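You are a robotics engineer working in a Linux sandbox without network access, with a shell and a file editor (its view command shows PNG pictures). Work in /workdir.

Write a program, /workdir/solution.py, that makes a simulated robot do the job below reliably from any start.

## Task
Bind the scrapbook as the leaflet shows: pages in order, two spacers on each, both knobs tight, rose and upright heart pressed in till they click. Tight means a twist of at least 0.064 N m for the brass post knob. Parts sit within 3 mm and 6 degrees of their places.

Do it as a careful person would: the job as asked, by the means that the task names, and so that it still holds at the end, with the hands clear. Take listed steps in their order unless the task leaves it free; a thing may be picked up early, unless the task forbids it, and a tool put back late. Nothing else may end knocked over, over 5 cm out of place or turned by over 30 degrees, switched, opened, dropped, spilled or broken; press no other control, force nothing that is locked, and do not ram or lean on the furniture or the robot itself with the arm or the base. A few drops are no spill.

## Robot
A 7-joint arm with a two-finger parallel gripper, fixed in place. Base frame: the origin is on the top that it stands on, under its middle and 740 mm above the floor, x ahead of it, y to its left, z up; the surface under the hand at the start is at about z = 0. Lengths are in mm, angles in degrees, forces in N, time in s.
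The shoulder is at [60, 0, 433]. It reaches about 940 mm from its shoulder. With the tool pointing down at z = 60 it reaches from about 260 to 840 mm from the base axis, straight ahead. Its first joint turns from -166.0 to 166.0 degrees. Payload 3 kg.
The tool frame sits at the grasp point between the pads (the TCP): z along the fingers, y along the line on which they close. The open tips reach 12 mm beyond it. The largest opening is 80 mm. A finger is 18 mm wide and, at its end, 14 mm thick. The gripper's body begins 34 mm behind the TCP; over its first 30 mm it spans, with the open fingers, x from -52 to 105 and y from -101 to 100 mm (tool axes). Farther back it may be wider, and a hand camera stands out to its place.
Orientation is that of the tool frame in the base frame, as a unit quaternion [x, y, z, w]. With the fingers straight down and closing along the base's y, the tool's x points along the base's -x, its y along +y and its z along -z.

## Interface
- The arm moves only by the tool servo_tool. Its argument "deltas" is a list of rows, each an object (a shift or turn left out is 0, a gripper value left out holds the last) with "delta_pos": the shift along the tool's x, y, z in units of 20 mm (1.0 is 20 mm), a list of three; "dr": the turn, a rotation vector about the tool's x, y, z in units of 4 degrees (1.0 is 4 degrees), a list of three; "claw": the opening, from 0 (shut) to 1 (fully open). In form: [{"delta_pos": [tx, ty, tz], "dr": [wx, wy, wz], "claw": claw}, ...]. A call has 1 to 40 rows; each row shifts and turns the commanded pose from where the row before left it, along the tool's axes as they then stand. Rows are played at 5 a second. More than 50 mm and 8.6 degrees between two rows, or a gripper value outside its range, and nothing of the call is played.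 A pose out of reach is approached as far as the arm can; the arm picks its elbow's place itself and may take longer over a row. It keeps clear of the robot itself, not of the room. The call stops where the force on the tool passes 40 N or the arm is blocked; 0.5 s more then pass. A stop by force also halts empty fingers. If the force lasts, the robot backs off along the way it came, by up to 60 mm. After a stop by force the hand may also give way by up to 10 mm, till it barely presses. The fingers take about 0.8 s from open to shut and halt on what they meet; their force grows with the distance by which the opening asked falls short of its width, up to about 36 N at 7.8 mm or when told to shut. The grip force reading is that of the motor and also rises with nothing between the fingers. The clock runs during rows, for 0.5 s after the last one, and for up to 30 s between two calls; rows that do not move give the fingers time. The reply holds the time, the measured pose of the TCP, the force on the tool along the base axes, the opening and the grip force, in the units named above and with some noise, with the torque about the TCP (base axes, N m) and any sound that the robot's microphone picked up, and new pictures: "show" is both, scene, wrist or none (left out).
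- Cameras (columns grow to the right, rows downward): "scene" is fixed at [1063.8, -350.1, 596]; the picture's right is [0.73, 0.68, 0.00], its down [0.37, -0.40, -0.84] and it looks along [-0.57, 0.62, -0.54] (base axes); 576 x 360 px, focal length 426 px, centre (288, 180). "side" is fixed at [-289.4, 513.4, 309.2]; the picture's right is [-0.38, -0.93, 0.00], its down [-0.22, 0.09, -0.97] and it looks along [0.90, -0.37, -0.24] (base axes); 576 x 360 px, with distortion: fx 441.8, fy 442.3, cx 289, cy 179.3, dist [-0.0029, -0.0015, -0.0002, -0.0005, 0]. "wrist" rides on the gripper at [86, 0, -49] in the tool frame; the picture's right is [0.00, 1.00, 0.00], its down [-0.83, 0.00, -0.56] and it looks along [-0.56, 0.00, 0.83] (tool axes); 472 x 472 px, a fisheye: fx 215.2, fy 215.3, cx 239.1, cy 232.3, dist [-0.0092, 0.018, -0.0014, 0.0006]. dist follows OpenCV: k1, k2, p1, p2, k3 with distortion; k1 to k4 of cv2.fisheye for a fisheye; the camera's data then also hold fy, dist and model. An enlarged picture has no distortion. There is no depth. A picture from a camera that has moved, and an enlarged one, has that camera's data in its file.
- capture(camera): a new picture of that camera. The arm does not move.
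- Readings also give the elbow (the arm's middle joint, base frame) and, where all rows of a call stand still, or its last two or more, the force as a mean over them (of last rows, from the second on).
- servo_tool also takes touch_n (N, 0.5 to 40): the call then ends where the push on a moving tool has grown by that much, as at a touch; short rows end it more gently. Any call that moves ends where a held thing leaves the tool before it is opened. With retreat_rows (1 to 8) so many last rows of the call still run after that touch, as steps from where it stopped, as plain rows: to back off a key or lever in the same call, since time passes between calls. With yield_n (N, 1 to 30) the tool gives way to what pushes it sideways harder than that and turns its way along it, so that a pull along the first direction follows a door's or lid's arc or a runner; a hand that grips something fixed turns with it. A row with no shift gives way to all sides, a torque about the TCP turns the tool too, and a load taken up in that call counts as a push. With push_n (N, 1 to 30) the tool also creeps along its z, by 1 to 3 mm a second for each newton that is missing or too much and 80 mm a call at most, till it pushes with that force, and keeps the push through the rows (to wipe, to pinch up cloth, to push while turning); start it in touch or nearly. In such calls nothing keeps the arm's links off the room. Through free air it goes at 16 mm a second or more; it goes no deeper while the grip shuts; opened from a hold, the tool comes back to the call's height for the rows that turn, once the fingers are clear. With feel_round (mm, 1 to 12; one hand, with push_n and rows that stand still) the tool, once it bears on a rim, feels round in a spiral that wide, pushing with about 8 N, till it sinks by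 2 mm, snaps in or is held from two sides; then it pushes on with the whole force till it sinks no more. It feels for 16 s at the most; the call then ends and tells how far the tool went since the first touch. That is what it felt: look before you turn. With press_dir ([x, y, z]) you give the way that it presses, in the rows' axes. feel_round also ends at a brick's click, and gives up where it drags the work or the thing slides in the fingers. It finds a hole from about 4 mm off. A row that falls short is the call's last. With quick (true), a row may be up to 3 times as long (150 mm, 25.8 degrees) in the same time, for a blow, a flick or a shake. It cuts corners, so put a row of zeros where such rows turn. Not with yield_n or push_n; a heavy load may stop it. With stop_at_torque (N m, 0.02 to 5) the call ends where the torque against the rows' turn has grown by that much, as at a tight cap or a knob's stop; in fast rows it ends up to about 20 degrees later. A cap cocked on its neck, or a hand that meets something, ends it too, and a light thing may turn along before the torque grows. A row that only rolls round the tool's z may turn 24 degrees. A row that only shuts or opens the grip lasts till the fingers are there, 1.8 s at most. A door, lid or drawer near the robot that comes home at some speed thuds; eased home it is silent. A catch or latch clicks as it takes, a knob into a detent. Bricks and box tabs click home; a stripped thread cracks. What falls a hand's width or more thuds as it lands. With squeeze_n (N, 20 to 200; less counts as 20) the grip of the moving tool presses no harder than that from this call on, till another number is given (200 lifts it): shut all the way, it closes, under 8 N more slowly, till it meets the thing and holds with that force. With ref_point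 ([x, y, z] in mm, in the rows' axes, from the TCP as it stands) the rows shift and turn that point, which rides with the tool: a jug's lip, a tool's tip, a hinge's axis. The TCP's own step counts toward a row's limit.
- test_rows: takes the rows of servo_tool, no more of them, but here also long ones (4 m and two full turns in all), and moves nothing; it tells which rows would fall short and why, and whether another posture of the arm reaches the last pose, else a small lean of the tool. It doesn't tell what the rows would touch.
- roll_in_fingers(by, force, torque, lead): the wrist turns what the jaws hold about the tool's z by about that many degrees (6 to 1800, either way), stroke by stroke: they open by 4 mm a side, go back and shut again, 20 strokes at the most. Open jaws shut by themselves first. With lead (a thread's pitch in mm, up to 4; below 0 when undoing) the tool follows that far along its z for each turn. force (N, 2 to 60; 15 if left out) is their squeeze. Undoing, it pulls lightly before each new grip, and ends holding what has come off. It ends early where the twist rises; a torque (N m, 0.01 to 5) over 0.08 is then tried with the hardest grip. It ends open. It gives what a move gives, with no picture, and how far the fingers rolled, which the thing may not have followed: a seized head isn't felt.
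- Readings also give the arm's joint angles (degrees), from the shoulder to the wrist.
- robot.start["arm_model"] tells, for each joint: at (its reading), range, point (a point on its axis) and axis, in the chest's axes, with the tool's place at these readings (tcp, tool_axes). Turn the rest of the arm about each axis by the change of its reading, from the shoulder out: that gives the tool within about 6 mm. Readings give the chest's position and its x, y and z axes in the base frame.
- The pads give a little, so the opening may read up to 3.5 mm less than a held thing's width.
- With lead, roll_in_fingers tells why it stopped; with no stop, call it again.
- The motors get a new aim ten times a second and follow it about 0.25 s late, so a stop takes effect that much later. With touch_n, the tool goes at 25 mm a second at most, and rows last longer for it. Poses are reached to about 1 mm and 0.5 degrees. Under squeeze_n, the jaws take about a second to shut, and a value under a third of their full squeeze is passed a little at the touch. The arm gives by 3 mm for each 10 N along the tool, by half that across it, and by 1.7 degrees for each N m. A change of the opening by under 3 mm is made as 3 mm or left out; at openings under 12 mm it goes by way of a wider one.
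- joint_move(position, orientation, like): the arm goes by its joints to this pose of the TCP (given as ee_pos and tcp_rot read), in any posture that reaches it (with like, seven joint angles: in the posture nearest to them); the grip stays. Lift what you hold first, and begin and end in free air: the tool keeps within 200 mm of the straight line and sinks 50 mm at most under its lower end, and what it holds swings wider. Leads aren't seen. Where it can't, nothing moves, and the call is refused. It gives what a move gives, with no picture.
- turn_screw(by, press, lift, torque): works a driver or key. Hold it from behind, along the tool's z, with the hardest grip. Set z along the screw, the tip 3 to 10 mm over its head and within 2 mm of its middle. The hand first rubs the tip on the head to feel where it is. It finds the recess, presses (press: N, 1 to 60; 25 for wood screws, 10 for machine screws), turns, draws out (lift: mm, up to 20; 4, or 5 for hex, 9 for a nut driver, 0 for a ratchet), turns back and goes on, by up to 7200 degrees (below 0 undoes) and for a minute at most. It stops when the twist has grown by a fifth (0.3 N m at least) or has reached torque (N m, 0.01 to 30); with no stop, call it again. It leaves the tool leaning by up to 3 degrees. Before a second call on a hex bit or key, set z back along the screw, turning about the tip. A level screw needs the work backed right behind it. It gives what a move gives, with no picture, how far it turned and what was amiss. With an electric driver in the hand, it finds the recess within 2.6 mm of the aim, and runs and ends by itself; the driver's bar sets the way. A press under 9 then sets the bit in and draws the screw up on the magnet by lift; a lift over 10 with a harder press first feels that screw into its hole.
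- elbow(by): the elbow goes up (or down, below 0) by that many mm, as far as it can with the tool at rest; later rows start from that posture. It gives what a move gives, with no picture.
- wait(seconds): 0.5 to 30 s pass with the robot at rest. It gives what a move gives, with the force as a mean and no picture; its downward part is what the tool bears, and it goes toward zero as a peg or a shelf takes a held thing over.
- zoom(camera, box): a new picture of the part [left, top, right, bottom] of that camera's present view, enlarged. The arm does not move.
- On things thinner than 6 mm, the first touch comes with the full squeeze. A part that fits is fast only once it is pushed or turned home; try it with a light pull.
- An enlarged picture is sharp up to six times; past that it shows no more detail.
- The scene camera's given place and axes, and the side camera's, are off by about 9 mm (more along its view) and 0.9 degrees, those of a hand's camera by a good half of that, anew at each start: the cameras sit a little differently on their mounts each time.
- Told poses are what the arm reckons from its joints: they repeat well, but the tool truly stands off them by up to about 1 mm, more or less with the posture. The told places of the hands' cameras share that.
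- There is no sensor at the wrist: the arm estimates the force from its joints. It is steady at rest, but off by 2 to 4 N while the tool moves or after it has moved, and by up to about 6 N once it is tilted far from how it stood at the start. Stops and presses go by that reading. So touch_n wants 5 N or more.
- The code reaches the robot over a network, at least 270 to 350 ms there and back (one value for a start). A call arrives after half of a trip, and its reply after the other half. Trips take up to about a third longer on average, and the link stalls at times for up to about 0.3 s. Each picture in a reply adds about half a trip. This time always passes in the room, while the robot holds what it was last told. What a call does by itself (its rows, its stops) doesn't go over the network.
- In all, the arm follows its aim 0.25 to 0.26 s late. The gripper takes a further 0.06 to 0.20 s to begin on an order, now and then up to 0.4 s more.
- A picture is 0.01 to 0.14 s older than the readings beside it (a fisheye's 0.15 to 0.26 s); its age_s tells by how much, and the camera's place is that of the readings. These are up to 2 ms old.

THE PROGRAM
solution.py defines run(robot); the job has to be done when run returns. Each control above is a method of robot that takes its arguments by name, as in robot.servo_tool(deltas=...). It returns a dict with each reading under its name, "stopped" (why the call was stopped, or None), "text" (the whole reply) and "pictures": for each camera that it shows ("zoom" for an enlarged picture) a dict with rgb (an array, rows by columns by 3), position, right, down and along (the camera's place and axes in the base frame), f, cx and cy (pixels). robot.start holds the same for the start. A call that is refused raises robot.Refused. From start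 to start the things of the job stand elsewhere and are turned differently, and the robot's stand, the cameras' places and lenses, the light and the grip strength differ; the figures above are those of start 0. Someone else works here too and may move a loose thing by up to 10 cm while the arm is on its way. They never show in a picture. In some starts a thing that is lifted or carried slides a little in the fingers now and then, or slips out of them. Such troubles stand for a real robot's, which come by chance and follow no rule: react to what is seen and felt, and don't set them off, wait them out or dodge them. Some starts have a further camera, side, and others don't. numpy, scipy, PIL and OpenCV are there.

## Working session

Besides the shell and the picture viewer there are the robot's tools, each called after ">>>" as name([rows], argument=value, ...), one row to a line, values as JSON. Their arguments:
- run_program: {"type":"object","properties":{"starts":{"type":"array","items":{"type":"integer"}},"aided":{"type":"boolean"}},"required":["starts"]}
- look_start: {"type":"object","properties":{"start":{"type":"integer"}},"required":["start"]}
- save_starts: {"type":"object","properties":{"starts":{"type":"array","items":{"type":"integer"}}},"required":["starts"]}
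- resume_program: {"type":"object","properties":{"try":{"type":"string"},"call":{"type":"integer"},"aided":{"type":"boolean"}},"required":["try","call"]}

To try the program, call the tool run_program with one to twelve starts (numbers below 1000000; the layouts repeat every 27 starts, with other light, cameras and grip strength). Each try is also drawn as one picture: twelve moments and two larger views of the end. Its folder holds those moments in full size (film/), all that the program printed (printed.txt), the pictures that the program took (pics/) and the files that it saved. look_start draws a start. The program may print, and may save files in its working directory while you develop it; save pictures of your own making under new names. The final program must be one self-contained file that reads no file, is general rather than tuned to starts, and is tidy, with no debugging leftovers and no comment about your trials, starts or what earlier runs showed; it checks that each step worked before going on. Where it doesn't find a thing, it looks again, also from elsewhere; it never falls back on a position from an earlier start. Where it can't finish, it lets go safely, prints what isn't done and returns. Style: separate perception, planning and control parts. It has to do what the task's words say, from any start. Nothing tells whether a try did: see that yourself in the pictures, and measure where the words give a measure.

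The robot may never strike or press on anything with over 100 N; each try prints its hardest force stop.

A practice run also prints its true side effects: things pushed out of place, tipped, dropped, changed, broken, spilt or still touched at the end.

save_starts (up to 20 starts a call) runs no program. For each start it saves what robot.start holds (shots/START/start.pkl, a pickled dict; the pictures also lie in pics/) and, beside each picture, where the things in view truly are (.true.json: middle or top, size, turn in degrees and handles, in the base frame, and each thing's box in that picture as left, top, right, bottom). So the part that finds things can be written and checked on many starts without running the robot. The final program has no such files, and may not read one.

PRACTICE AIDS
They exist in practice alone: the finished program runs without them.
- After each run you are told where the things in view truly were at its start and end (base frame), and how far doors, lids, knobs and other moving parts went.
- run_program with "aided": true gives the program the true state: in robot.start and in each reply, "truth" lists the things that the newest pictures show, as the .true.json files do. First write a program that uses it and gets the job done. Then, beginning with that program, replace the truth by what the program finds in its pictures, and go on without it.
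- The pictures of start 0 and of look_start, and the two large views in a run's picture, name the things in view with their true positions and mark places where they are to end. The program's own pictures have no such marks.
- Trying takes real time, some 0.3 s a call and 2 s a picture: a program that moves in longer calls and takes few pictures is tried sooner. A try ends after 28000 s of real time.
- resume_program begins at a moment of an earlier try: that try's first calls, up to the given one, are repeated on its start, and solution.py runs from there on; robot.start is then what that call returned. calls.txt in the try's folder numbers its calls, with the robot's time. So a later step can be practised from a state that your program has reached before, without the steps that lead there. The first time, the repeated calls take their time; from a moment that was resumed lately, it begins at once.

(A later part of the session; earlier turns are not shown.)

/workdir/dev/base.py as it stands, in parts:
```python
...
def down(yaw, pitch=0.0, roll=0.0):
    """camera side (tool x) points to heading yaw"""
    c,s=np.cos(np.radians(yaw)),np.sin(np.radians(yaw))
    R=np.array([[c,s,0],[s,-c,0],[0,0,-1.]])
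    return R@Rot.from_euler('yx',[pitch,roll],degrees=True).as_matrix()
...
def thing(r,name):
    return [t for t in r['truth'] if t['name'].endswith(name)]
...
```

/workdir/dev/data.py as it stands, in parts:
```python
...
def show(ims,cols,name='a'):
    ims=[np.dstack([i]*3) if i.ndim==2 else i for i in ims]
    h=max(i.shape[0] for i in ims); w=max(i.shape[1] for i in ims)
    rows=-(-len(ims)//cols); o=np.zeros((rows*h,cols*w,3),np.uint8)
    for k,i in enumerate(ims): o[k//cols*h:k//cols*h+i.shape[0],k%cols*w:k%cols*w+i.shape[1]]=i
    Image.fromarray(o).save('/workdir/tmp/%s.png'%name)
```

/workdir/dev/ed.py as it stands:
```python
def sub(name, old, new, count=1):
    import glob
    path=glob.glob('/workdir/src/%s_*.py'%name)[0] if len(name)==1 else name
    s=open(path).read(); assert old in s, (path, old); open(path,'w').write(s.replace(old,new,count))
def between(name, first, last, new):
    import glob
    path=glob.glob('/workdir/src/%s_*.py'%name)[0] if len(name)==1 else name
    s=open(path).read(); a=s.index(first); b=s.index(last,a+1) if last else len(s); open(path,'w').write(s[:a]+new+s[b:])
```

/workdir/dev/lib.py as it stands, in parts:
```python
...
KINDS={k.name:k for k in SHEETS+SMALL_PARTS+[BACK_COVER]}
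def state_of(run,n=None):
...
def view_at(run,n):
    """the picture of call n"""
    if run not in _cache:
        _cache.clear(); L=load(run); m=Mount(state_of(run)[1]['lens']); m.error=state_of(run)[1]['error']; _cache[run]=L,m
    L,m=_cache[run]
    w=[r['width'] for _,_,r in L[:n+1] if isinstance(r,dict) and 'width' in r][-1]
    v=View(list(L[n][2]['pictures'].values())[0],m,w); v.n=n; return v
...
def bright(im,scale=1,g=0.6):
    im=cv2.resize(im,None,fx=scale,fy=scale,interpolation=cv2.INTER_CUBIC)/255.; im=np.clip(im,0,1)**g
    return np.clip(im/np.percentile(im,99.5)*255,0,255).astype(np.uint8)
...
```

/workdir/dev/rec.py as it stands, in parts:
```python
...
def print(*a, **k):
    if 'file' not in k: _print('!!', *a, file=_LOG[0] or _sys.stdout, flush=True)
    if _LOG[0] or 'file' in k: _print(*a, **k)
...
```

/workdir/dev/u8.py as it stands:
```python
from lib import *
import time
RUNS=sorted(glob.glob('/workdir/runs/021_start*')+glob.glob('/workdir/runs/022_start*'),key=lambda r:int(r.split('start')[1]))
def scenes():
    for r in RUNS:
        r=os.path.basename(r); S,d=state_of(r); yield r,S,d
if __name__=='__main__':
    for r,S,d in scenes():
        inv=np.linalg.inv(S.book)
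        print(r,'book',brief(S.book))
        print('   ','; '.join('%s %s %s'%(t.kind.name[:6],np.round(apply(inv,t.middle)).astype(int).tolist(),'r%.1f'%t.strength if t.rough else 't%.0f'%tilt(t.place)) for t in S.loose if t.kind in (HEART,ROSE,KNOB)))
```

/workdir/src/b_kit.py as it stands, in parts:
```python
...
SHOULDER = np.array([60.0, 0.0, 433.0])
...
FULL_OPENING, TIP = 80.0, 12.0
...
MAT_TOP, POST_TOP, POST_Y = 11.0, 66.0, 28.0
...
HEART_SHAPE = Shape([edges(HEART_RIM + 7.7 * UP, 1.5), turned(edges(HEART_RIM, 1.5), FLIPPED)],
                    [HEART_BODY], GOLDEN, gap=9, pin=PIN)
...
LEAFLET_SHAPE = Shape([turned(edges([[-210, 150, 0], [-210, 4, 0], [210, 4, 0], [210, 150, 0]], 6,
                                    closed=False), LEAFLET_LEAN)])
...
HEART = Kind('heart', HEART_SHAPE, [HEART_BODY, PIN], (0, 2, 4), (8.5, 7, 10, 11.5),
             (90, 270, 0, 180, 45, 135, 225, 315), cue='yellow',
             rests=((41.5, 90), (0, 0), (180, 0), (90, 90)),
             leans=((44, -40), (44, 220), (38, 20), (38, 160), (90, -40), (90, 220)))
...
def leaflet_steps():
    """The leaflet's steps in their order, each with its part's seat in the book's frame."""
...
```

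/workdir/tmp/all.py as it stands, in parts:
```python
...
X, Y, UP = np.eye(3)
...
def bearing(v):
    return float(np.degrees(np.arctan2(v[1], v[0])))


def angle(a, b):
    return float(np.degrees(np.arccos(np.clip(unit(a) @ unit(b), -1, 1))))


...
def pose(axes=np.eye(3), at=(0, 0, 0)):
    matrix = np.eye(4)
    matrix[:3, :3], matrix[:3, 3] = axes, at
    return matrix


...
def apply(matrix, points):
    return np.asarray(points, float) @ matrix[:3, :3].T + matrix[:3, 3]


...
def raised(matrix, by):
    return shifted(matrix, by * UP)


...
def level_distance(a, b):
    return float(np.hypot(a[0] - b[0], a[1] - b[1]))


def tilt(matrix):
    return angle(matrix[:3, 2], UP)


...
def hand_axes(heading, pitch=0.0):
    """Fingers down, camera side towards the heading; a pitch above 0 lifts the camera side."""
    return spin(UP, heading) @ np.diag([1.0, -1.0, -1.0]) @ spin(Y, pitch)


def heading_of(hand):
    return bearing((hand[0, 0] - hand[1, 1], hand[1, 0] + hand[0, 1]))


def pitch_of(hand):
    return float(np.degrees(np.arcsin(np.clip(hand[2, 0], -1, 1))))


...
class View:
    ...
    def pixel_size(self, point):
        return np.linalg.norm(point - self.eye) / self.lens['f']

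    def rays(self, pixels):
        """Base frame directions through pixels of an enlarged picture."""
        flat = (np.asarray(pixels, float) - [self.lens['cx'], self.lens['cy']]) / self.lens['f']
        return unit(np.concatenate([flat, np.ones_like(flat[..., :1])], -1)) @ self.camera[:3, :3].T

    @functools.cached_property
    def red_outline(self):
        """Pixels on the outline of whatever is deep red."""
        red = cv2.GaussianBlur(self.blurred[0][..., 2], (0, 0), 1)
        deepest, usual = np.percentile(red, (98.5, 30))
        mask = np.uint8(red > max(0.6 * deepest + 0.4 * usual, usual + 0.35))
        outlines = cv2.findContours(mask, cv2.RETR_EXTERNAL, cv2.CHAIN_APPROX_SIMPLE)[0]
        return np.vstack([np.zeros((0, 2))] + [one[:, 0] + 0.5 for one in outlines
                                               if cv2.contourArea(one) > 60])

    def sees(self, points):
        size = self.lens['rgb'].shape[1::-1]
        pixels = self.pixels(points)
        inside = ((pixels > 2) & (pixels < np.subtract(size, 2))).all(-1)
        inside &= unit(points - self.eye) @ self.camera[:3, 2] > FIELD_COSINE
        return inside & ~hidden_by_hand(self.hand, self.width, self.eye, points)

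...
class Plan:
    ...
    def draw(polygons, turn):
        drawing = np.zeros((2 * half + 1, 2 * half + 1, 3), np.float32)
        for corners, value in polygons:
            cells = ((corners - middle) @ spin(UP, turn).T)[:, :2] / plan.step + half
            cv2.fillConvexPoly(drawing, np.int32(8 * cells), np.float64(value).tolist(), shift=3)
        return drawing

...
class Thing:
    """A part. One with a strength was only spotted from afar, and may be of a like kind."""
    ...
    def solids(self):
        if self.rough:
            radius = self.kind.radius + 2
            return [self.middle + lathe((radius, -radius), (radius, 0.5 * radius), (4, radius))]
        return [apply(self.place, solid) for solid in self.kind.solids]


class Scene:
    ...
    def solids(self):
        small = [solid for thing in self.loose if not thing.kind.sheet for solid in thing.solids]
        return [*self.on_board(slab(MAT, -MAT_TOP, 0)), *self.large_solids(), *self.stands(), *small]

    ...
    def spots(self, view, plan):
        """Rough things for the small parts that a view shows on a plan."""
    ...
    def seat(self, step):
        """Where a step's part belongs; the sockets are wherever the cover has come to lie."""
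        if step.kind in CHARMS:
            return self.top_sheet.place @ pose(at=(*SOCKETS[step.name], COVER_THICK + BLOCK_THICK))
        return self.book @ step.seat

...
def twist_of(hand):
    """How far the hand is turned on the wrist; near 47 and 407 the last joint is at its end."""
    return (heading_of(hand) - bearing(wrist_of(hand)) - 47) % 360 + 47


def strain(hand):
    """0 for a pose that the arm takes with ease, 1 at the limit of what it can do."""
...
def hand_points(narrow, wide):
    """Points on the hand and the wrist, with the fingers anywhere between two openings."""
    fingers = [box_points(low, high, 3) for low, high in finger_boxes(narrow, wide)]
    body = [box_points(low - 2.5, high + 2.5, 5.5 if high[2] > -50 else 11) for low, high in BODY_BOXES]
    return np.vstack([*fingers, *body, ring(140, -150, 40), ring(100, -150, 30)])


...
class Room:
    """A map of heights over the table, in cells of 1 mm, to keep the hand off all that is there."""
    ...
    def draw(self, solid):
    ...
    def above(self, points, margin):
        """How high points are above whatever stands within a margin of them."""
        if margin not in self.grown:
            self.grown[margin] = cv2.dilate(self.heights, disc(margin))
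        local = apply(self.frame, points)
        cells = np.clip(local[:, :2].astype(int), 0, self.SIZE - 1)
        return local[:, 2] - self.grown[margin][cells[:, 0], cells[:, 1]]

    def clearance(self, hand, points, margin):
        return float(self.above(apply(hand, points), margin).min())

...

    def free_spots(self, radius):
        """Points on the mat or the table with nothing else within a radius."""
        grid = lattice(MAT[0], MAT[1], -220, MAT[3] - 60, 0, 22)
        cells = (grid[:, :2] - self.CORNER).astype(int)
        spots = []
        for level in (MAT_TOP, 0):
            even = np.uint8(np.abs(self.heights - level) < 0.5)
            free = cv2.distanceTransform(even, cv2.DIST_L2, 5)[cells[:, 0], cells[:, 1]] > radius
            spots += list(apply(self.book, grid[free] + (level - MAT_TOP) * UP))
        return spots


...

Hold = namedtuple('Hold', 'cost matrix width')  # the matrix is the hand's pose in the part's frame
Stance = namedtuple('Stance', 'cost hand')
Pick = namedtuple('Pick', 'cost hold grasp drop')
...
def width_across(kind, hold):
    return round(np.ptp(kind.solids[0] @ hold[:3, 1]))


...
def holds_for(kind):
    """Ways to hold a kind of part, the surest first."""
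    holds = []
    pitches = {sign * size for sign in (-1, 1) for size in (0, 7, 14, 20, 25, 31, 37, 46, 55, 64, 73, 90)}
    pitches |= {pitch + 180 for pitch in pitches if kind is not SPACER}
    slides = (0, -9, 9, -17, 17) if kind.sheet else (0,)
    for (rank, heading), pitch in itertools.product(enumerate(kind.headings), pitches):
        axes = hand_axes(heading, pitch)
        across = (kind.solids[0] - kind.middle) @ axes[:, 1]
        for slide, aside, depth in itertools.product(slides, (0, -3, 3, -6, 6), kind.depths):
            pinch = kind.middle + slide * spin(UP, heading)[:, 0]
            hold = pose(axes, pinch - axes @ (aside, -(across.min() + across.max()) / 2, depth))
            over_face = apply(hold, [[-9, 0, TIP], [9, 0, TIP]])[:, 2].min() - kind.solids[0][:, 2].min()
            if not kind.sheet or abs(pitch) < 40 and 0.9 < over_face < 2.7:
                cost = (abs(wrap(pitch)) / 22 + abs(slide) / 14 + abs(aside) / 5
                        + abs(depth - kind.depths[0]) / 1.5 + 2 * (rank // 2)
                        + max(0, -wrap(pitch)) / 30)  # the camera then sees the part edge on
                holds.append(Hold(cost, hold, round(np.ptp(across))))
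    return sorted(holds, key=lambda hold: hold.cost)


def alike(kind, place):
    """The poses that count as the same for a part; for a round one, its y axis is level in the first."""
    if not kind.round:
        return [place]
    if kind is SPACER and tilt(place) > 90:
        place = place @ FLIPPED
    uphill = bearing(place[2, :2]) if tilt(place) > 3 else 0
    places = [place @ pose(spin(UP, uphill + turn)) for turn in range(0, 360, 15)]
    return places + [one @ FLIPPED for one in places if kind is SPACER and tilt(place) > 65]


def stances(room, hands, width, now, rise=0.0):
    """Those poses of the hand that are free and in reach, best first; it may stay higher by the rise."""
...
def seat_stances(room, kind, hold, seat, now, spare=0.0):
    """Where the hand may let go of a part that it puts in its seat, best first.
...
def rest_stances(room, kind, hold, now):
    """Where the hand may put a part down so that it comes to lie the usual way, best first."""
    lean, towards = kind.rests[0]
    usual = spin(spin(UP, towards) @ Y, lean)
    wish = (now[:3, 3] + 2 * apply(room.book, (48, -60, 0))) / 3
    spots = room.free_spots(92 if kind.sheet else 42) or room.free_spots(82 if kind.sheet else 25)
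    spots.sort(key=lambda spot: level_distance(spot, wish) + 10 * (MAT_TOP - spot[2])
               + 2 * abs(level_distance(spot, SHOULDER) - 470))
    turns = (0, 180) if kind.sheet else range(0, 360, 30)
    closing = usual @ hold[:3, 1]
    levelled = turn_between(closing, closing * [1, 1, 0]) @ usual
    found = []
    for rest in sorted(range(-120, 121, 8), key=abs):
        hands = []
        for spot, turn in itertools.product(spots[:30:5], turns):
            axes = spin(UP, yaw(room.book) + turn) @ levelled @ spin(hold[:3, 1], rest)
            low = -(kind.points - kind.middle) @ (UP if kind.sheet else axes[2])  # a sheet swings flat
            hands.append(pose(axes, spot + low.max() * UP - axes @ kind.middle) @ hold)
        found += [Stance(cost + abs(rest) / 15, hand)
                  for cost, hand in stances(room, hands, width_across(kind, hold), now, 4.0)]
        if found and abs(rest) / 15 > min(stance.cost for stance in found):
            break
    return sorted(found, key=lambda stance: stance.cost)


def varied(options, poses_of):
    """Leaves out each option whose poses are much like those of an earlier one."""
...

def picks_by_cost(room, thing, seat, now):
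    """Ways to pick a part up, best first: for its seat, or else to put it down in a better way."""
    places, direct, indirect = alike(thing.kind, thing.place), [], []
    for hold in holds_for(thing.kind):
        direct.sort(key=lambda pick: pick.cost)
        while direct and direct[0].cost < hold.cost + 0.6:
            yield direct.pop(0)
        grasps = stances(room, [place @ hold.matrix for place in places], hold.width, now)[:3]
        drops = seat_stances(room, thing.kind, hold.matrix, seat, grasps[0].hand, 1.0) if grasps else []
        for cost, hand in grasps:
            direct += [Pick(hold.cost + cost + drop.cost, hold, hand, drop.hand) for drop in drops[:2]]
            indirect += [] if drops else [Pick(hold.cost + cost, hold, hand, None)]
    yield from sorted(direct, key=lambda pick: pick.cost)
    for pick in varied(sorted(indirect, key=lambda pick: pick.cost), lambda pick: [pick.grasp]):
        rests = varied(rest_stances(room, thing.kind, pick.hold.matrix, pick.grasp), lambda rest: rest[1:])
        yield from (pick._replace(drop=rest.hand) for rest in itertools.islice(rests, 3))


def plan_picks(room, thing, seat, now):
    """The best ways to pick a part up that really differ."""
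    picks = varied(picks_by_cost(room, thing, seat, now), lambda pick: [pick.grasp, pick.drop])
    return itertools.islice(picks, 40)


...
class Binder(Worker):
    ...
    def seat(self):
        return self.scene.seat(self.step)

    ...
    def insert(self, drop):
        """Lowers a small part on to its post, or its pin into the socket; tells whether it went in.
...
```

```bash
cd /workdir/dev; cat > u9.py <<'EOF'
from u8 import *
def at_step(S,kind):
    """scene as it is when a kind's turn has come"""
    for st in leaflet_steps():
        if st.kind is kind: return st
        S.built.append(Thing(st.kind,S.seat(st)))
        c=[t for t in S.loose if t.kind is st.kind]
        if c: S.loose.remove(c[0])
def hp(p): return '%s h%.0f p%.0f tw%.0f st%.2f'%(np.round(p[:3,3]).tolist(),heading_of(p),pitch_of(p),twist_of(p),strain(p))
def inhand(h):
    p=np.linalg.inv(h); return 'at %s z %s'%(np.round(p[:3,3],1).tolist(),np.round(p[:3,2],2).tolist())
if __name__=='__main__':
  kind=KINDS[sys.argv[1]]; only=[int(a) for a in sys.argv[2:]]
  for r,S,d in scenes():
    if only and int(r.split('start')[1]) not in only: continue
    st=at_step(S,kind)
    for t in [t for t in S.loose if t.kind is kind and not t.rough]:
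        S.loose.remove(t); room=Room(S); S.loose.append(t); t0=time.time()
        now=pose(hand_axes(bearing(S.book[:3,3])+225),S.book[:3,3]+150*UP)
        P=list(itertools.islice(plan_picks(room,t,S.seat(st),now),6))
        if not P: print(r,'NONE',np.round(apply(np.linalg.inv(S.book),t.middle)),'t%.0f'%tilt(t.place),'%.0fs'%(time.time()-t0)); continue
        p=P[0]; end=p.drop@np.linalg.inv(p.hold.matrix); direct=level_distance(end[:3,3],S.seat(st)[:3,3])<3
        print(r,'n%d'%len(P),'direct' if direct else 'INDIRECT tilt %.0f'%tilt(end),'cost %.1f'%p.cost,'t%.0f'%tilt(t.place),'w%d'%p.hold.width,inhand(p.hold.matrix),'|',hp(p.grasp),'%.0fs'%(time.time()-t0))
EOF
python u9.py heart; python u9.py rose; python u9.py knob | grep -v "direct cost [0-2]"
```

```text
021_start1 NONE [167. 165.   8.] t41 0s
021_start4 n6 direct cost 4.6 t42 w24 at [-7.3, 0.0, 9.8] z [0.72, -0.0, -0.69] | [686.0, 314.0, 28.0] h-77 p4 tw255 st0.00 0s
021_start5 n6 direct cost 3.9 t42 w24 at [-7.4, 0.0, 9.2] z [0.82, 0.0, -0.57] | [314.0, -398.0, 28.0] h-115 p13 tw297 st0.00 0s
021_start6 NONE [151. 144.   8.] t42 0s
021_start7 NONE [188. 159.   8.] t41 0s
021_start8 NONE [183. 129.   9.] t33 0s
022_start10 NONE [173. 214.  -7.] t180 0s
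022_start11 NONE [162. 133.   8.] t41 0s
022_start12 NONE [198. 136.   8.] t41 0s
021_start13 NONE [179. 193.  -2.] t109 0s
021_start14 n6 direct cost 4.7 t41 w24 at [-3.8, 0.0, 12.4] z [0.52, 0.0, -0.86] | [669.0, 290.0, 30.0] h149 p-10 tw120 st0.00 0s
021_start15 NONE [256. 158.   8.] t42 0s
021_start16 n6 direct cost 4.2 t41 w24 at [2.9, -0.0, 11.9] z [-0.24, -0.0, -0.97] | [487.0, -22.0, 27.0] h-106 p27 tw245 st0.00 0s
021_start17 NONE [277. 174.   8.] t42 0s
021_start18 n6 direct cost 3.6 t19 w24 at [1.0, 0.0, 12.5] z [0.0, 0.0, -1.0] | [402.0, -606.0, 31.0] h160 p-19 tw224 st0.00 0s
021_start1 n6 direct cost 0.4 t0 w33 at [0.0, -0.0, 10.0] z [0.0, -0.0, -1.0] | [647.0, 225.0, 35.0] h-121 p0 tw218 st0.00 0s
021_start4 n6 direct cost 0.4 t0 w33 at [0.0, -0.0, 10.0] z [0.0, -0.0, -1.0] | [698.0, 274.0, 35.0] h-121 p0 tw216 st0.00 0s
021_start5 n6 direct cost 0.5 t0 w33 at [0.0, -0.0, 10.0] z [0.0, -0.0, -1.0] | [352.0, -324.0, 35.0] h180 p-0 tw228 st0.00 0s
021_start6 n6 direct cost 0.3 t0 w33 at [0.0, -0.0, 10.0] z [0.0, -0.0, -1.0] | [371.0, 616.0, 35.0] h-76 p0 tw221 st0.00 0s
021_start7 n6 direct cost 0.3 t0 w33 at [0.0, -0.0, 10.0] z [0.0, -0.0, -1.0] | [598.0, 323.0, 35.0] h-106 p0 tw223 st0.00 0s
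021_start8 n6 direct cost 0.5 t0 w33 at [0.0, -0.0, 10.0] z [0.0, -0.0, -1.0] | [478.0, 20.0, 35.0] h-135 p0 tw222 st0.00 0s
022_start10 n6 direct cost 0.4 t0 w33 at [0.0, -0.0, 10.0] z [0.0, -0.0, -1.0] | [698.0, 274.0, 35.0] h-121 p0 tw216 st0.00 0s
022_start11 n6 direct cost 0.4 t0 w33 at [0.0, -0.0, 10.0] z [0.0, -0.0, -1.0] | [597.0, 274.0, 35.0] h-106 p0 tw227 st0.00 0s
022_start12 n6 direct cost 0.5 t0 w33 at [0.0, -0.0, 10.0] z [0.0, -0.0, -1.0] | [479.0, 19.0, 35.0] h-136 p0 tw221 st0.00 0s
021_start13 n6 direct cost 0.3 t0 w33 at [0.0, -0.0, 10.0] z [0.0, -0.0, -1.0] | [599.0, 325.0, 35.0] h-105 p0 tw224 st0.00 0s
021_start14 n6 direct cost 0.3 t0 w33 at [0.0, -0.0, 10.0] z [0.0, -0.0, -1.0] | [648.0, 225.0, 35.0] h-120 p0 tw219 st0.00 0s
021_start15 n6 direct cost 0.6 t0 w33 at [0.0, -0.0, 10.0] z [0.0, -0.0, -1.0] | [487.0, 47.0, 29.0] h-137 p-0 tw217 st0.00 0s
021_start16 n6 direct cost 0.5 t0 w33 at [0.0, -0.0, 10.0] z [0.0, -0.0, -1.0] | [421.0, -89.0, 29.0] h-145 p-0 tw229 st0.00 0s
021_start17 n6 direct cost 1.4 t33 w33 at [-0.9, -0.0, 9.9] z [0.12, -0.0, -0.99] | [612.0, 261.0, 29.0] h135 p40 tw120 st0.00 0s
021_start18 n6 direct cost 0.3 t0 w33 at [0.0, -0.0, 10.0] z [0.0, -0.0, -1.0] | [324.0, -598.0, 35.0] h165 p0 tw231 st0.00 0s
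022_start19 n6 direct cost 0.3 t0 w33 at [0.0, -0.0, 10.0] z [0.0, -0.0, -1.0] | [647.0, 325.0, 35.0] h-105 p0 tw226 st0.00 0s
021_start1 n6 INDIRECT tilt 0 cost 0.5 t0 w22 at [0.2, -0.0, 6.0] z [0.12, -0.0, -0.99] | [635.0, 145.0, 25.0] h-169 p7 tw177 st0.00 2s
021_start1 n6 direct cost 3.3 t44 w22 at [0.0, -0.0, 7.5] z [0.0, -0.0, -1.0] | [630.0, 44.0, 17.0] h83 p44 tw94 st0.00 1s
021_start5 n6 direct cost 7.4 t0 w22 at [0.0, -0.0, 9.0] z [0.0, -0.0, -1.0] | [374.0, -198.0, 28.0] h9 p0 tw401 st0.79 1s
021_start5 n6 INDIRECT tilt 0 cost 0.7 t0 w22 at [-0.2, -0.0, 6.0] z [-0.12, -0.0, -0.99] | [366.0, -272.0, 25.0] h-145 p-7 tw260 st0.00 2s
021_start6 n6 INDIRECT tilt 0 cost 1.0 t0 w22 at [-2.8, -0.0, 6.0] z [0.12, -0.0, -0.99] | [404.0, 579.0, 25.0] h-92 p7 tw207 st0.00 2s
021_start7 n6 INDIRECT tilt 16 cost 3.1 t90 w22 at [1.8, -0.0, 7.1] z [0.9, -0.0, -0.44] | [597.0, 138.0, 18.0] h-91 p-26 tw264 st0.00 1s
021_start8 n6 INDIRECT tilt 0 cost 0.6 t0 w22 at [-0.2, -0.0, 6.0] z [-0.12, -0.0, -0.99] | [440.0, 94.0, 25.0] h-135 p-7 tw213 st0.00 1s
022_start11 n6 INDIRECT tilt 0 cost 1.1 t0 w22 at [-0.2, -0.0, 6.0] z [-0.12, -0.0, -0.99] | [576.0, 165.0, 25.0] h-20 p-7 tw324 st0.00 2s
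022_start12 n6 INDIRECT tilt 0 cost 0.7 t0 w22 at [-0.2, -0.0, 6.0] z [-0.12, -0.0, -0.99] | [448.0, 63.0, 26.0] h-97 p-7 tw257 st0.00 2s
021_start14 n6 INDIRECT tilt 0 cost 1.7 t0 w22 at [-5.8, -0.0, 6.0] z [0.12, -0.0, -0.99] | [629.0, 121.0, 26.0] h-171 p7 tw178 st0.00 2s
022_start19 n6 INDIRECT tilt 0 cost 1.1 t0 w22 at [-0.2, -0.0, 6.0] z [-0.12, -0.0, -0.99] | [624.0, 239.0, 25.0] h-8 p-7 tw330 st0.00 2s
```

```bash
cd /workdir/dev; cat > u10.py <<'EOF'
from u9 import *
for r,S,d in scenes():
    st=at_step(S,HEART)
    for t in [t for t in S.loose if t.kind is HEART and not t.rough]:
        S.loose.remove(t); room=Room(S); S.loose.append(t)
        now=pose(hand_axes(bearing(S.book[:3,3])+225),S.book[:3,3]+150*UP)
        c=dict(level=0,reach=0,free=0,seat=0); best=[]
        for h in holds_for(HEART):
            hand=t.place@h.matrix
            if abs(hand[2,1])>0.26 or hand[2,2]>-0.45: continue
            c['level']+=1
            if max(strain(hand),strain(raised(hand,50)))>=1: continue
            c['reach']+=1
            cl=room.clearance(hand,hand_points(h.width,h.width+8),1); best.append(cl)
            if cl<0.4: continue
            c['free']+=1
            c['seat']+=bool(seat_stances(room,HEART,h.matrix,S.seat(st),hand,1.0))
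        L=np.linalg.inv(S.book)@t.place
        print(r,np.round(apply(np.linalg.inv(S.book),t.middle)),'z',np.round(L[:3,2],2),'y',np.round(L[:3,1],2),c,'best %.1f'%max(best,default=-99),'leaflet %.0f'%(np.linalg.inv(S.book)@S.leaflet)[1,3],[ (o.kind.name,round(level_distance(o.middle,t.middle))) for o in S.loose if o is not t and level_distance(o.middle,t.middle)<60])
EOF
python u10.py
```

```text
021_start1 [167. 165.   8.] z [0.51 0.43 0.75] y [ 0.57  0.48 -0.66] {'level': 620, 'reach': 360, 'free': 0, 'seat': 0} best -6.2 leaflet 216 []
021_start4 [163. 121.   8.] z [ 0.15 -0.65  0.75] y [ 0.16 -0.73 -0.66] {'level': 620, 'reach': 608, 'free': 127, 'seat': 91} best 7.3 leaflet 211 [('rose', 44)]
021_start5 [214. 151.   8.] z [0.29 0.6  0.75] y [ 0.32  0.67 -0.66] {'level': 620, 'reach': 620, 'free': 87, 'seat': 30} best 7.6 leaflet 213 []
021_start6 [151. 144.   8.] z [-0.28  0.6   0.75] y [-0.31  0.68 -0.66] {'level': 620, 'reach': 620, 'free': 0, 'seat': 0} best -5.2 leaflet 212 []
021_start7 [188. 159.   8.] z [-0.62 -0.23  0.75] y [-0.7  -0.26 -0.66] {'level': 620, 'reach': 438, 'free': 0, 'seat': 0} best -3.3 leaflet 216 []
021_start8 [183. 129.   9.] z [-0.52 -0.13  0.84] y [-0.8   0.41 -0.43] {'level': 660, 'reach': 660, 'free': 0, 'seat': 0} best -6.0 leaflet 218 [('rose', 50)]
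022_start10 [173. 214.  -7.] z [ 0.  0. -1.] y [ 0.81 -0.59  0.  ] {'level': 2720, 'reach': 1586, 'free': 0, 'seat': 0} best -3.4 leaflet 223 []
022_start11 [162. 133.   8.] z [ 0.38 -0.54  0.75] y [ 0.43 -0.61 -0.66] {'level': 620, 'reach': 620, 'free': 0, 'seat': 0} best -5.7 leaflet 216 [('rose', 55)]
022_start12 [198. 136.   8.] z [-0.42 -0.52  0.75] y [-0.47 -0.58 -0.66] {'level': 620, 'reach': 620, 'free': 0, 'seat': 0} best -5.3 leaflet 216 []
021_start13 [179. 193.  -2.] z [-0.17  0.93 -0.32] y [ 0.07 -0.32 -0.95] {'level': 580, 'reach': 452, 'free': 0, 'seat': 0} best -3.0 leaflet 221 []
021_start14 [199. 143.   8.] z [-0.57  0.34  0.75] y [-0.64  0.39 -0.66] {'level': 620, 'reach': 560, 'free': 175, 'seat': 44} best 7.7 leaflet 222 []
021_start15 [256. 158.   8.] z [0.62 0.23 0.75] y [ 0.7   0.26 -0.66] {'level': 620, 'reach': 620, 'free': 0, 'seat': 0} best -1.1 leaflet 216 []
021_start16 [203. 116.   8.] z [-0.58 -0.32  0.75] y [-0.65 -0.36 -0.66] {'level': 620, 'reach': 620, 'free': 207, 'seat': 81} best 7.6 leaflet 217 []
021_start17 [277. 174.   8.] z [0.63 0.2  0.75] y [ 0.71  0.22 -0.66] {'level': 620, 'reach': 292, 'free': 0, 'seat': 0} best -33.6 leaflet 217 []
021_start18 [184. 157.  11.] z [-0.11 -0.31  0.94] y [-0.33 -0.89 -0.33] {'level': 2120, 'reach': 1714, 'free': 202, 'seat': 188} best 10.6 leaflet 224 []
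```

```bash
cd /workdir; cat > tmp/e2.py <<'EOF'
import sys; sys.path.insert(0,'dev')
from ed import *
sub('f',"""Hold = namedtuple('Hold', 'cost matrix width')  # the matrix is the hand's pose in the part's frame
""","""Hold = namedtuple('Hold', 'cost matrix width makeshift')  # the matrix: the hand in the part's frame
""")
sub('f',"holds.append(Hold(cost, hold, round(np.ptp(across))))","holds.append(Hold(cost, hold, round(np.ptp(across)), False))")
sub('f','''def alike(kind, place):''','''def makeshift_holds(thing):
    """Ways to pinch a small part just as it lies, good enough to carry it to an open spot."""
    holds = []
    for heading, pitch in itertools.product(range(0, 360, 8), (0, 15, -15, 30, -30)):
        axes = hand_axes(heading, pitch)
        points = apply(thing.place, thing.kind.points) @ axes
        left, right = (points[across > across.max() - 0.7].mean(0)
                       for across in (-points[:, 1], points[:, 1]))
        skew, (x, y, _) = angle(right - left, Y), (left + right) / 2
        for aside, overlap in itertools.product((0, -3, 3, -6, 6), (4.5, 3, 1.5)):
            if skew < 26 and abs(aside) + abs(right[0] - left[0]) / 2 < 8:
                hand = pose(axes, axes @ (x + aside, y, max(left[2], right[2]) + overlap - TIP))
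                cost = skew / 8 + abs(pitch) / 22 + abs(aside) / 3 + (4.5 - overlap) / 1.5
                holds.append(Hold(cost, np.linalg.inv(thing.place) @ hand,
                                  round(np.ptp(points[:, 1])), True))
    return holds


def alike(kind, place):''')
sub('f',"""    return round(np.ptp(kind.solids[0] @ hold[:3, 1]))""","""    return round(np.ptp((kind.solids[0] if kind.sheet else kind.points) @ hold[:3, 1]))""")
between('f',"    for pick in varied(sorted(indirect","def plan_picks",'''    yield from with_rests(room, thing.kind, indirect)
    if not thing.kind.sheet:
        yield from with_rests(room, thing.kind, [
            Pick(hold.cost + cost, hold, hand, None) for hold in makeshift_holds(thing)
            for cost, hand in stances(room, [thing.place @ hold.matrix], hold.width, now)])


''')
sub('f','''def picks_by_cost(room''','''def with_rests(room, kind, picks):
    """The picks, best first, each with some places to put the part down."""
    for pick in varied(sorted(picks, key=lambda pick: pick.cost), lambda pick: [pick.grasp]):
        rests = varied(rest_stances(room, kind, pick.hold.matrix, pick.grasp), lambda rest: rest[1:])
        yield from (pick._replace(drop=rest.hand) for rest in itertools.islice(rests, 3))


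def picks_by_cost(room''')
sub('f',"sorted(range(-120, 121, 8), key=abs)","sorted(range(-176, 177, 8), key=abs)")
sub('f','''               + 2 * abs(level_distance(spot, SHOULDER) - 470))''','''               + 2 * abs(level_distance(spot, SHOULDER) - 470) + 4 * max(0, 112 - room.headroom(spot)))''')
sub('f','''    def free_spots(self''','''    @functools.cached_property
    def openness(self):
        return cv2.distanceTransform(np.uint8(self.heights < MAT_TOP + 32), cv2.DIST_L2, 5)

    def headroom(self, point):
        """How far a point is from all that is tall enough to meet the gripper's body."""
        return self.openness[tuple(apply(self.frame, point)[:2].astype(int))]

    def free_spots(self''')
sub('dev/u9.py',"'direct' if direct else 'INDIRECT tilt %.0f'%tilt(end)","'direct' if direct else '%s tilt %.0f at %s'%('MAKESHIFT' if p.hold.makeshift else 'INDIRECT',tilt(end),np.round(apply(np.linalg.inv(S.book),end[:3,3])))")
EOF
python tmp/e2.py; cd dev; python u9.py heart
```

```text
021_start1 n6 MAKESHIFT tilt 41 at [  33. -220.   -4.] cost 3.0 t41 w23 at [5.2, 3.1, 8.7] z [-0.48, -0.46, -0.75] | [639.0, 312.0, 26.0] h-96 p-0 tw236 st0.00 2s
021_start4 n6 direct cost 4.6 t42 w24 at [-7.3, 0.0, 9.8] z [0.72, -0.0, -0.69] | [686.0, 314.0, 28.0] h-77 p4 tw255 st0.00 0s
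021_start5 n6 direct cost 3.9 t42 w24 at [-7.4, 0.0, 9.2] z [0.82, 0.0, -0.57] | [314.0, -398.0, 28.0] h-115 p13 tw297 st0.00 0s
021_start6 n6 MAKESHIFT tilt 42 at [-136.   57.    7.] cost 2.7 t42 w21 at [-3.2, -2.5, 7.8] z [-0.17, 0.64, -0.75] | [309.0, 640.0, 25.0] h-96 p-0 tw195 st0.00 1s
021_start7 n6 MAKESHIFT tilt 41 at [  63. -155.   -4.] cost 2.1 t41 w23 at [-1.4, -3.3, 8.7] z [0.45, 0.49, -0.75] | [611.0, 404.0, 26.0] h-112 p-0 tw212 st0.00 1s
021_start8 n6 MAKESHIFT tilt 40 at [  19. -218.   -4.] cost 1.9 t33 w22 at [-2.8, -3.3, 7.8] z [-0.03, 0.54, -0.84] | [504.0, -18.0, 26.0] h152 p-0 tw154 st0.00 1s
022_start10 NONE [173. 214.  -7.] t180 1s
022_start11 n6 MAKESHIFT tilt 41 at [  83. -195.   -4.] cost 5.3 t41 w21 at [-3.0, -1.9, 7.5] z [-0.06, 0.66, -0.75] | [584.0, 332.0, 25.0] h40 p-0 tw368 st0.11 1s
022_start12 n6 MAKESHIFT tilt 41 at [127. 129.   7.] cost 2.0 t41 w23 at [2.2, -3.1, 8.7] z [-0.48, 0.46, -0.75] | [502.0, -36.0, 26.0] h-128 p-0 tw237 st0.00 1s
021_start13 n3 MAKESHIFT tilt 90 at [ 125. -181.   -1.] cost 8.6 t109 w25 at [-6.4, 0.5, 1.4] z [0.64, -0.2, 0.74] | [602.0, 440.0, 17.0] h88 p30 tw56 st0.72 1s
021_start14 n6 direct cost 4.7 t41 w24 at [-3.8, 0.0, 12.4] z [0.52, 0.0, -0.86] | [669.0, 290.0, 30.0] h149 p-10 tw120 st0.00 0s
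021_start15 n6 MAKESHIFT tilt 42 at [252.  59.   7.] cost 1.7 t42 w23 at [-2.8, -3.1, 8.7] z [0.49, 0.45, -0.75] | [478.0, -93.0, 27.0] h-72 p0 tw301 st0.00 1s
021_start16 n6 direct cost 4.2 t41 w24 at [2.9, -0.0, 11.9] z [-0.24, -0.0, -0.97] | [487.0, -22.0, 27.0] h-106 p27 tw245 st0.00 0s
021_start17 n6 MAKESHIFT tilt 41 at [  99. -155.   -4.] cost 1.5 t42 w23 at [0.6, 3.3, 8.7] z [-0.42, -0.51, -0.75] | [700.0, 366.0, 26.0] h-112 p-0 tw218 st0.00 1s
021_start18 n6 direct cost 3.6 t19 w24 at [1.0, 0.0, 12.5] z [0.0, 0.0, -1.0] | [402.0, -606.0, 31.0] h160 p-19 tw224 st0.00 1s
```

```bash
cd /workdir; cat > tmp/e3.py <<'EOF'
import sys; sys.path.insert(0,'dev')
from ed import *
between('f',"    for heading, pitch in itertools.product(range(0, 360, 8)","def alike(",'''    for heading, pitch in itertools.product(range(0, 360, 8), (0, 10, -10, 20, -20, 32, -32)):
        axes = hand_axes(heading, pitch)
        points = apply(thing.place, thing.kind.points) @ axes
        left, right = (points[across > across.max() - 0.7] for across in (-points[:, 1], points[:, 1]))
        span, (x, y, _) = right.mean(0) - left.mean(0), (left.mean(0) + right.mean(0)) / 2
        skew, depth = angle(span, Y), max(left[:, 2].min(), right[:, 2].min())
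        for aside, overlap in itertools.product((0, -2, 2, -4, 4, -6, 6), (5.5, 4, 2.5)):
            if skew < 26 and abs(aside) + abs(span[0]) / 2 < 8:
                hand = pose(axes, axes @ (x + aside, y, depth + overlap - TIP))
                cost = skew / 8 + abs(span[0]) + abs(pitch) / 22 + abs(aside) / 3 + (5.5 - overlap) / 1.5
                holds.append(Hold(cost, np.linalg.inv(thing.place) @ hand,
                                  round(np.ptp(points[:, 1])), True))
    return holds


''')
between('f',"    wish = (now[:3, 3] + 2","    turns = (0, 180) if kind.sheet",'''    spots = room.free_spots(92 if kind.sheet else 42) or room.free_spots(82 if kind.sheet else 25)
    spots.sort(key=lambda spot: level_distance(spot, now[:3, 3]) + 10 * (MAT_TOP - spot[2])
               + 1.5 * max(0, abs(level_distance(spot, SHOULDER) - 480) - 60)
               + 4 * max(0, 112 - room.headroom(spot)))
''')
EOF
python tmp/e3.py; cd dev; python u9.py heart | grep -v " direct"; cat x6.py x3.py; grep -n "heart\|zoom" ../runs/022_start10/log.txt | tail -22 | cut -c1-150
```

```text
021_start1 n6 MAKESHIFT tilt 41 at [231.  59.   7.] cost 4.8 t41 w25 at [10.7, 1.5, 6.7] z [-0.62, -0.22, -0.75] | [642.0, 316.0, 24.0] h-120 p-0 tw211 st0.00 4s
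021_start6 n6 MAKESHIFT tilt 42 at [-114.   57.    7.] cost 4.0 t42 w25 at [8.7, 1.6, 6.7] z [-0.62, -0.23, -0.75] | [303.0, 645.0, 24.0] h0 p-0 tw291 st0.00 3s
021_start7 n6 MAKESHIFT tilt 41 at [-91. 128.   7.] cost 3.7 t41 w25 at [-3.9, -1.9, 8.6] z [0.47, 0.26, -0.84] | [609.0, 402.0, 25.0] h-136 p-10 tw188 st0.00 3s
021_start8 n6 MAKESHIFT tilt 40 at [304.  61.   8.] cost 2.8 t33 w22 at [-3.2, -3.3, 6.4] z [0.12, 0.54, -0.84] | [505.0, -19.0, 25.0] h152 p10 tw156 st0.00 4s
022_start10 NONE [173. 214.  -7.] t180 3s
022_start11 n6 MAKESHIFT tilt 41 at [232. 129.   7.] cost 5.8 t41 w20 at [4.0, 1.6, 6.7] z [0.01, -0.66, -0.75] | [585.0, 332.0, 24.0] h-144 p0 tw184 st0.00 3s
022_start12 n6 MAKESHIFT tilt 41 at [236. 129.   7.] cost 4.9 t41 w21 at [1.4, -1.6, 7.4] z [-0.11, 0.66, -0.74] | [504.0, -38.0, 25.0] h-176 p-10 tw190 st0.00 4s
021_start13 n6 MAKESHIFT tilt 91 at [-136.  122.   10.] cost 7.4 t109 w25 at [8.0, -0.7, 6.5] z [-0.84, 0.27, 0.48] | [602.0, 442.0, 20.0] h-96 p-10 tw227 st0.00 3s
021_start15 n6 MAKESHIFT tilt 42 at [252.  59.   7.] cost 2.6 t42 w25 at [4.3, 1.8, 7.9] z [-0.73, -0.25, -0.63] | [478.0, -92.0, 27.0] h88 p-10 tw96 st0.00 4s
021_start17 n6 MAKESHIFT tilt 42 at [252. -26.   7.] cost 3.6 t42 w20 at [-2.0, 1.6, 6.7] z [0.01, -0.66, -0.75] | [698.0, 365.0, 24.0] h-72 p0 tw258 st0.00 3s
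def _run(robot):
    w = Binder(robot); w.step = leaflet_steps()[0]
    try:
        w.find_board(); w.survey(); _snap(w, w.step); S = w.scene
        for _ in range(18):
            todo = [t for t in S.loose if t.rough and t.tries == 0]
            if not todo: break
            t = min(todo, key=lambda t: level_distance(t.middle, w.arm.aim[:3, 3]))
            say('EXAMINE', t.kind.name, np.round(t.middle), round(t.strength, 2))
            try: w.examine(t, S.book)
            except Trouble as e: say('trouble', e)
        _snap(w, w.step)
        print('; '.join('%s %d' % (k.name, sum(t.kind is k and not t.rough for t in S.loose)) for k in SHEETS + SMALL_PARTS), '; rough', sum(t.rough for t in S.loose))
    except Trouble as t: print('Stopped', t)
    w.withdraw()
def _run(robot):
    w,steps=resumed(robot,'/workdir/runs/014_start0/state_648.pkl')
    w.survey()
    ins=Binder.insert
    def off(self,drop,attempt):
        return ins(self,shifted(drop,2.5*spin(UP,heading_of(drop))[:,0]),attempt)
    Binder.insert=off
    for st in steps: w.do(st)
    w.withdraw()
49:  #39 w110 zoom box=[146, 162, 325, 341] 2.25 times; it has an f, cx and cy of its own
55:  #42 w124 zoom box=[144, 20, 325, 200] 1.45 times; it has an f, cx and cy of its own
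58:  #45 w127 zoom box=[147, 163, 325, 341] 2.26 times; it has an f, cx and cy of its own
64:  #48 w134 zoom box=[145, 19, 327, 201] 1.44 times; it has an f, cx and cy of its own
67:  #51 w138 zoom box=[162, 179, 311, 328] 2.82 times; it has an f, cx and cy of its own
68:< recognise heart [693.6, 409.1, 7.5] t179.9 y53.6 (4.8s)
69:< is_there True heart [693.6, 409.1, 7.5] t179.9 y53.6 [0.71, 0.76] 
75:  #54 w155 zoom box=[145, 20, 326, 201] 1.45 times; it has an f, cx and cy of its own
78:  #57 w160 zoom box=[146, 164, 324, 342] 2.26 times; it has an f, cx and cy of its own
84:  #60 w167 zoom box=[145, 20, 325, 200] 1.46 times; it has an f, cx and cy of its own
87:  #63 w171 zoom box=[148, 164, 326, 342] 2.26 times; it has an f, cx and cy of its own
93:  #66 w177 zoom box=[145, 19, 326, 200] 1.44 times; it has an f, cx and cy of its own
96:  #69 w180 zoom box=[147, 164, 325, 341] 2.26 times; it has an f, cx and cy of its own
101:  #72 w185 zoom box=[146, 20, 326, 200] 1.46 times; it has an f, cx and cy of its own
104:  #75 w188 zoom box=[147, 164, 325, 342] 2.26 times; it has an f, cx and cy of its own
110:  #78 w195 zoom box=[145, 20, 326, 201] 1.45 times; it has an f, cx and cy of its own
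113:  #81 w199 zoom box=[147, 165, 324, 342] 2.27 times; it has an f, cx and cy of its own
119:  #84 w204 zoom box=[146, 20, 326, 200] 1.46 times; it has an f, cx and cy of its own
122:  #87 w207 zoom box=[146, 163, 325, 342] 2.24 times; it has an f, cx and cy of its own
128:  #90 w213 zoom box=[146, 19, 328, 200] 1.45 times; it has an f, cx and cy of its own
131:  #93 w216 zoom box=[146, 163, 325, 342] 2.24 times; it has an f, cx and cy of its own
134:!! pink page 1; green page 1; yellow page 1; blue page 1; front cover 1; spacer 7; knob 2; heart 1; rose 1 ; rough 0
```

```bash
cd /workdir/dev; cat > u11.py <<'EOF'
from u9 import *
r='022_start10'; S,d=state_of(r); st=at_step(S,HEART); t=[t for t in S.loose if t.kind is HEART][0]
ims=[]
for n in (48,51):
    v=view_at(r,n); im=bright(v.lens['rgb'],1); im=draw(v,LEAFLET_SHAPE,S.leaflet,im=im); im=draw(v,HEART_SHAPE,t.place,im=im,colour=(255,0,255)); ims.append(im)
show(ims)
S.loose.remove(t); room=Room(S); H=makeshift_holds(t); print(len(H))
out=[]
for h in H:
    hand=t.place@h.matrix; P=hand_points(h.width,h.width+8); a=room.above(apply(hand,P),1); out.append((a.min(),hp(hand),P[a.argmin()].round(),h.width))
for o in sorted(out,key=lambda o:-o[0])[:12]: print(o)
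EOF
python u11.py
```

```text
Traceback (most recent call last):
  File "/workdir/dev/u11.py", line 6, in <module>
    show(ims)
    ~~~~^^^^^
TypeError: show() missing 1 required positional argument: 'cols'
```

View /workdir/tmp/a.png

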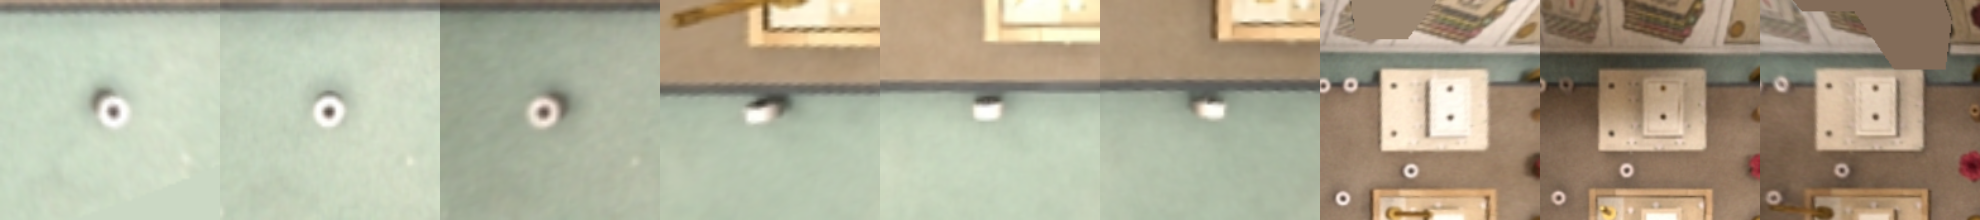

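```bash
cd /workdir/dev; sed -i 's/show(ims)/show(ims,2)/' u11.py; python u11.py
```

```text
6429
(np.float64(0.12411975208208759), '[695.0, 403.0, 16.0] h-88 p-10 tw242 st0.06', array([112.,   0., -42.]), 21)
(np.float64(-1.0616107873805873), '[695.0, 405.0, 16.0] h-88 p-10 tw242 st0.08', array([-56., -38., -40.]), 21)
(np.float64(-1.1451489147897362), '[695.0, 404.0, 14.0] h-88 p-10 tw242 st0.08', array([112.,   6., -42.]), 21)
(np.float64(-2.185970516668476), '[698.0, 399.0, 13.0] h104 p32 tw80 st0.23', array([-9., 11., 12.]), 22)
(np.float64(-2.453238126945152), '[694.0, 404.0, 16.0] h-96 p-10 tw234 st0.00', array([-56.,  32., -40.]), 21)
(np.float64(-2.520628277549278), '[695.0, 409.0, 17.0] h88 p32 tw63 st0.58', array([112.,   0., -42.]), 21)
(np.float64(-2.6210360902276335), '[695.0, 404.0, 13.0] h-88 p-10 tw242 st0.09', array([-56., -38., -40.]), 21)
(np.float64(-2.771896160412112), '[697.0, 400.0, 14.0] h104 p32 tw80 st0.24', array([-51., -16., -40.]), 22)
(np.float64(-2.842273340115378), '[695.0, 407.0, 17.0] h96 p32 tw71 st0.41', array([ 9., 29., 12.]), 22)
(np.float64(-2.871828818672391), '[695.0, 405.0, 16.0] h96 p32 tw72 st0.41', array([-56.,  -5., -40.]), 22)
(np.float64(-2.904256713725694), '[695.0, 407.0, 16.0] h88 p32 tw63 st0.58', array([-56.,   0., -40.]), 21)
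(np.float64(-3.147853289911126), '[693.0, 402.0, 13.0] h80 p32 tw55 st0.75', array([-51.,  16., -40.]), 21)
```

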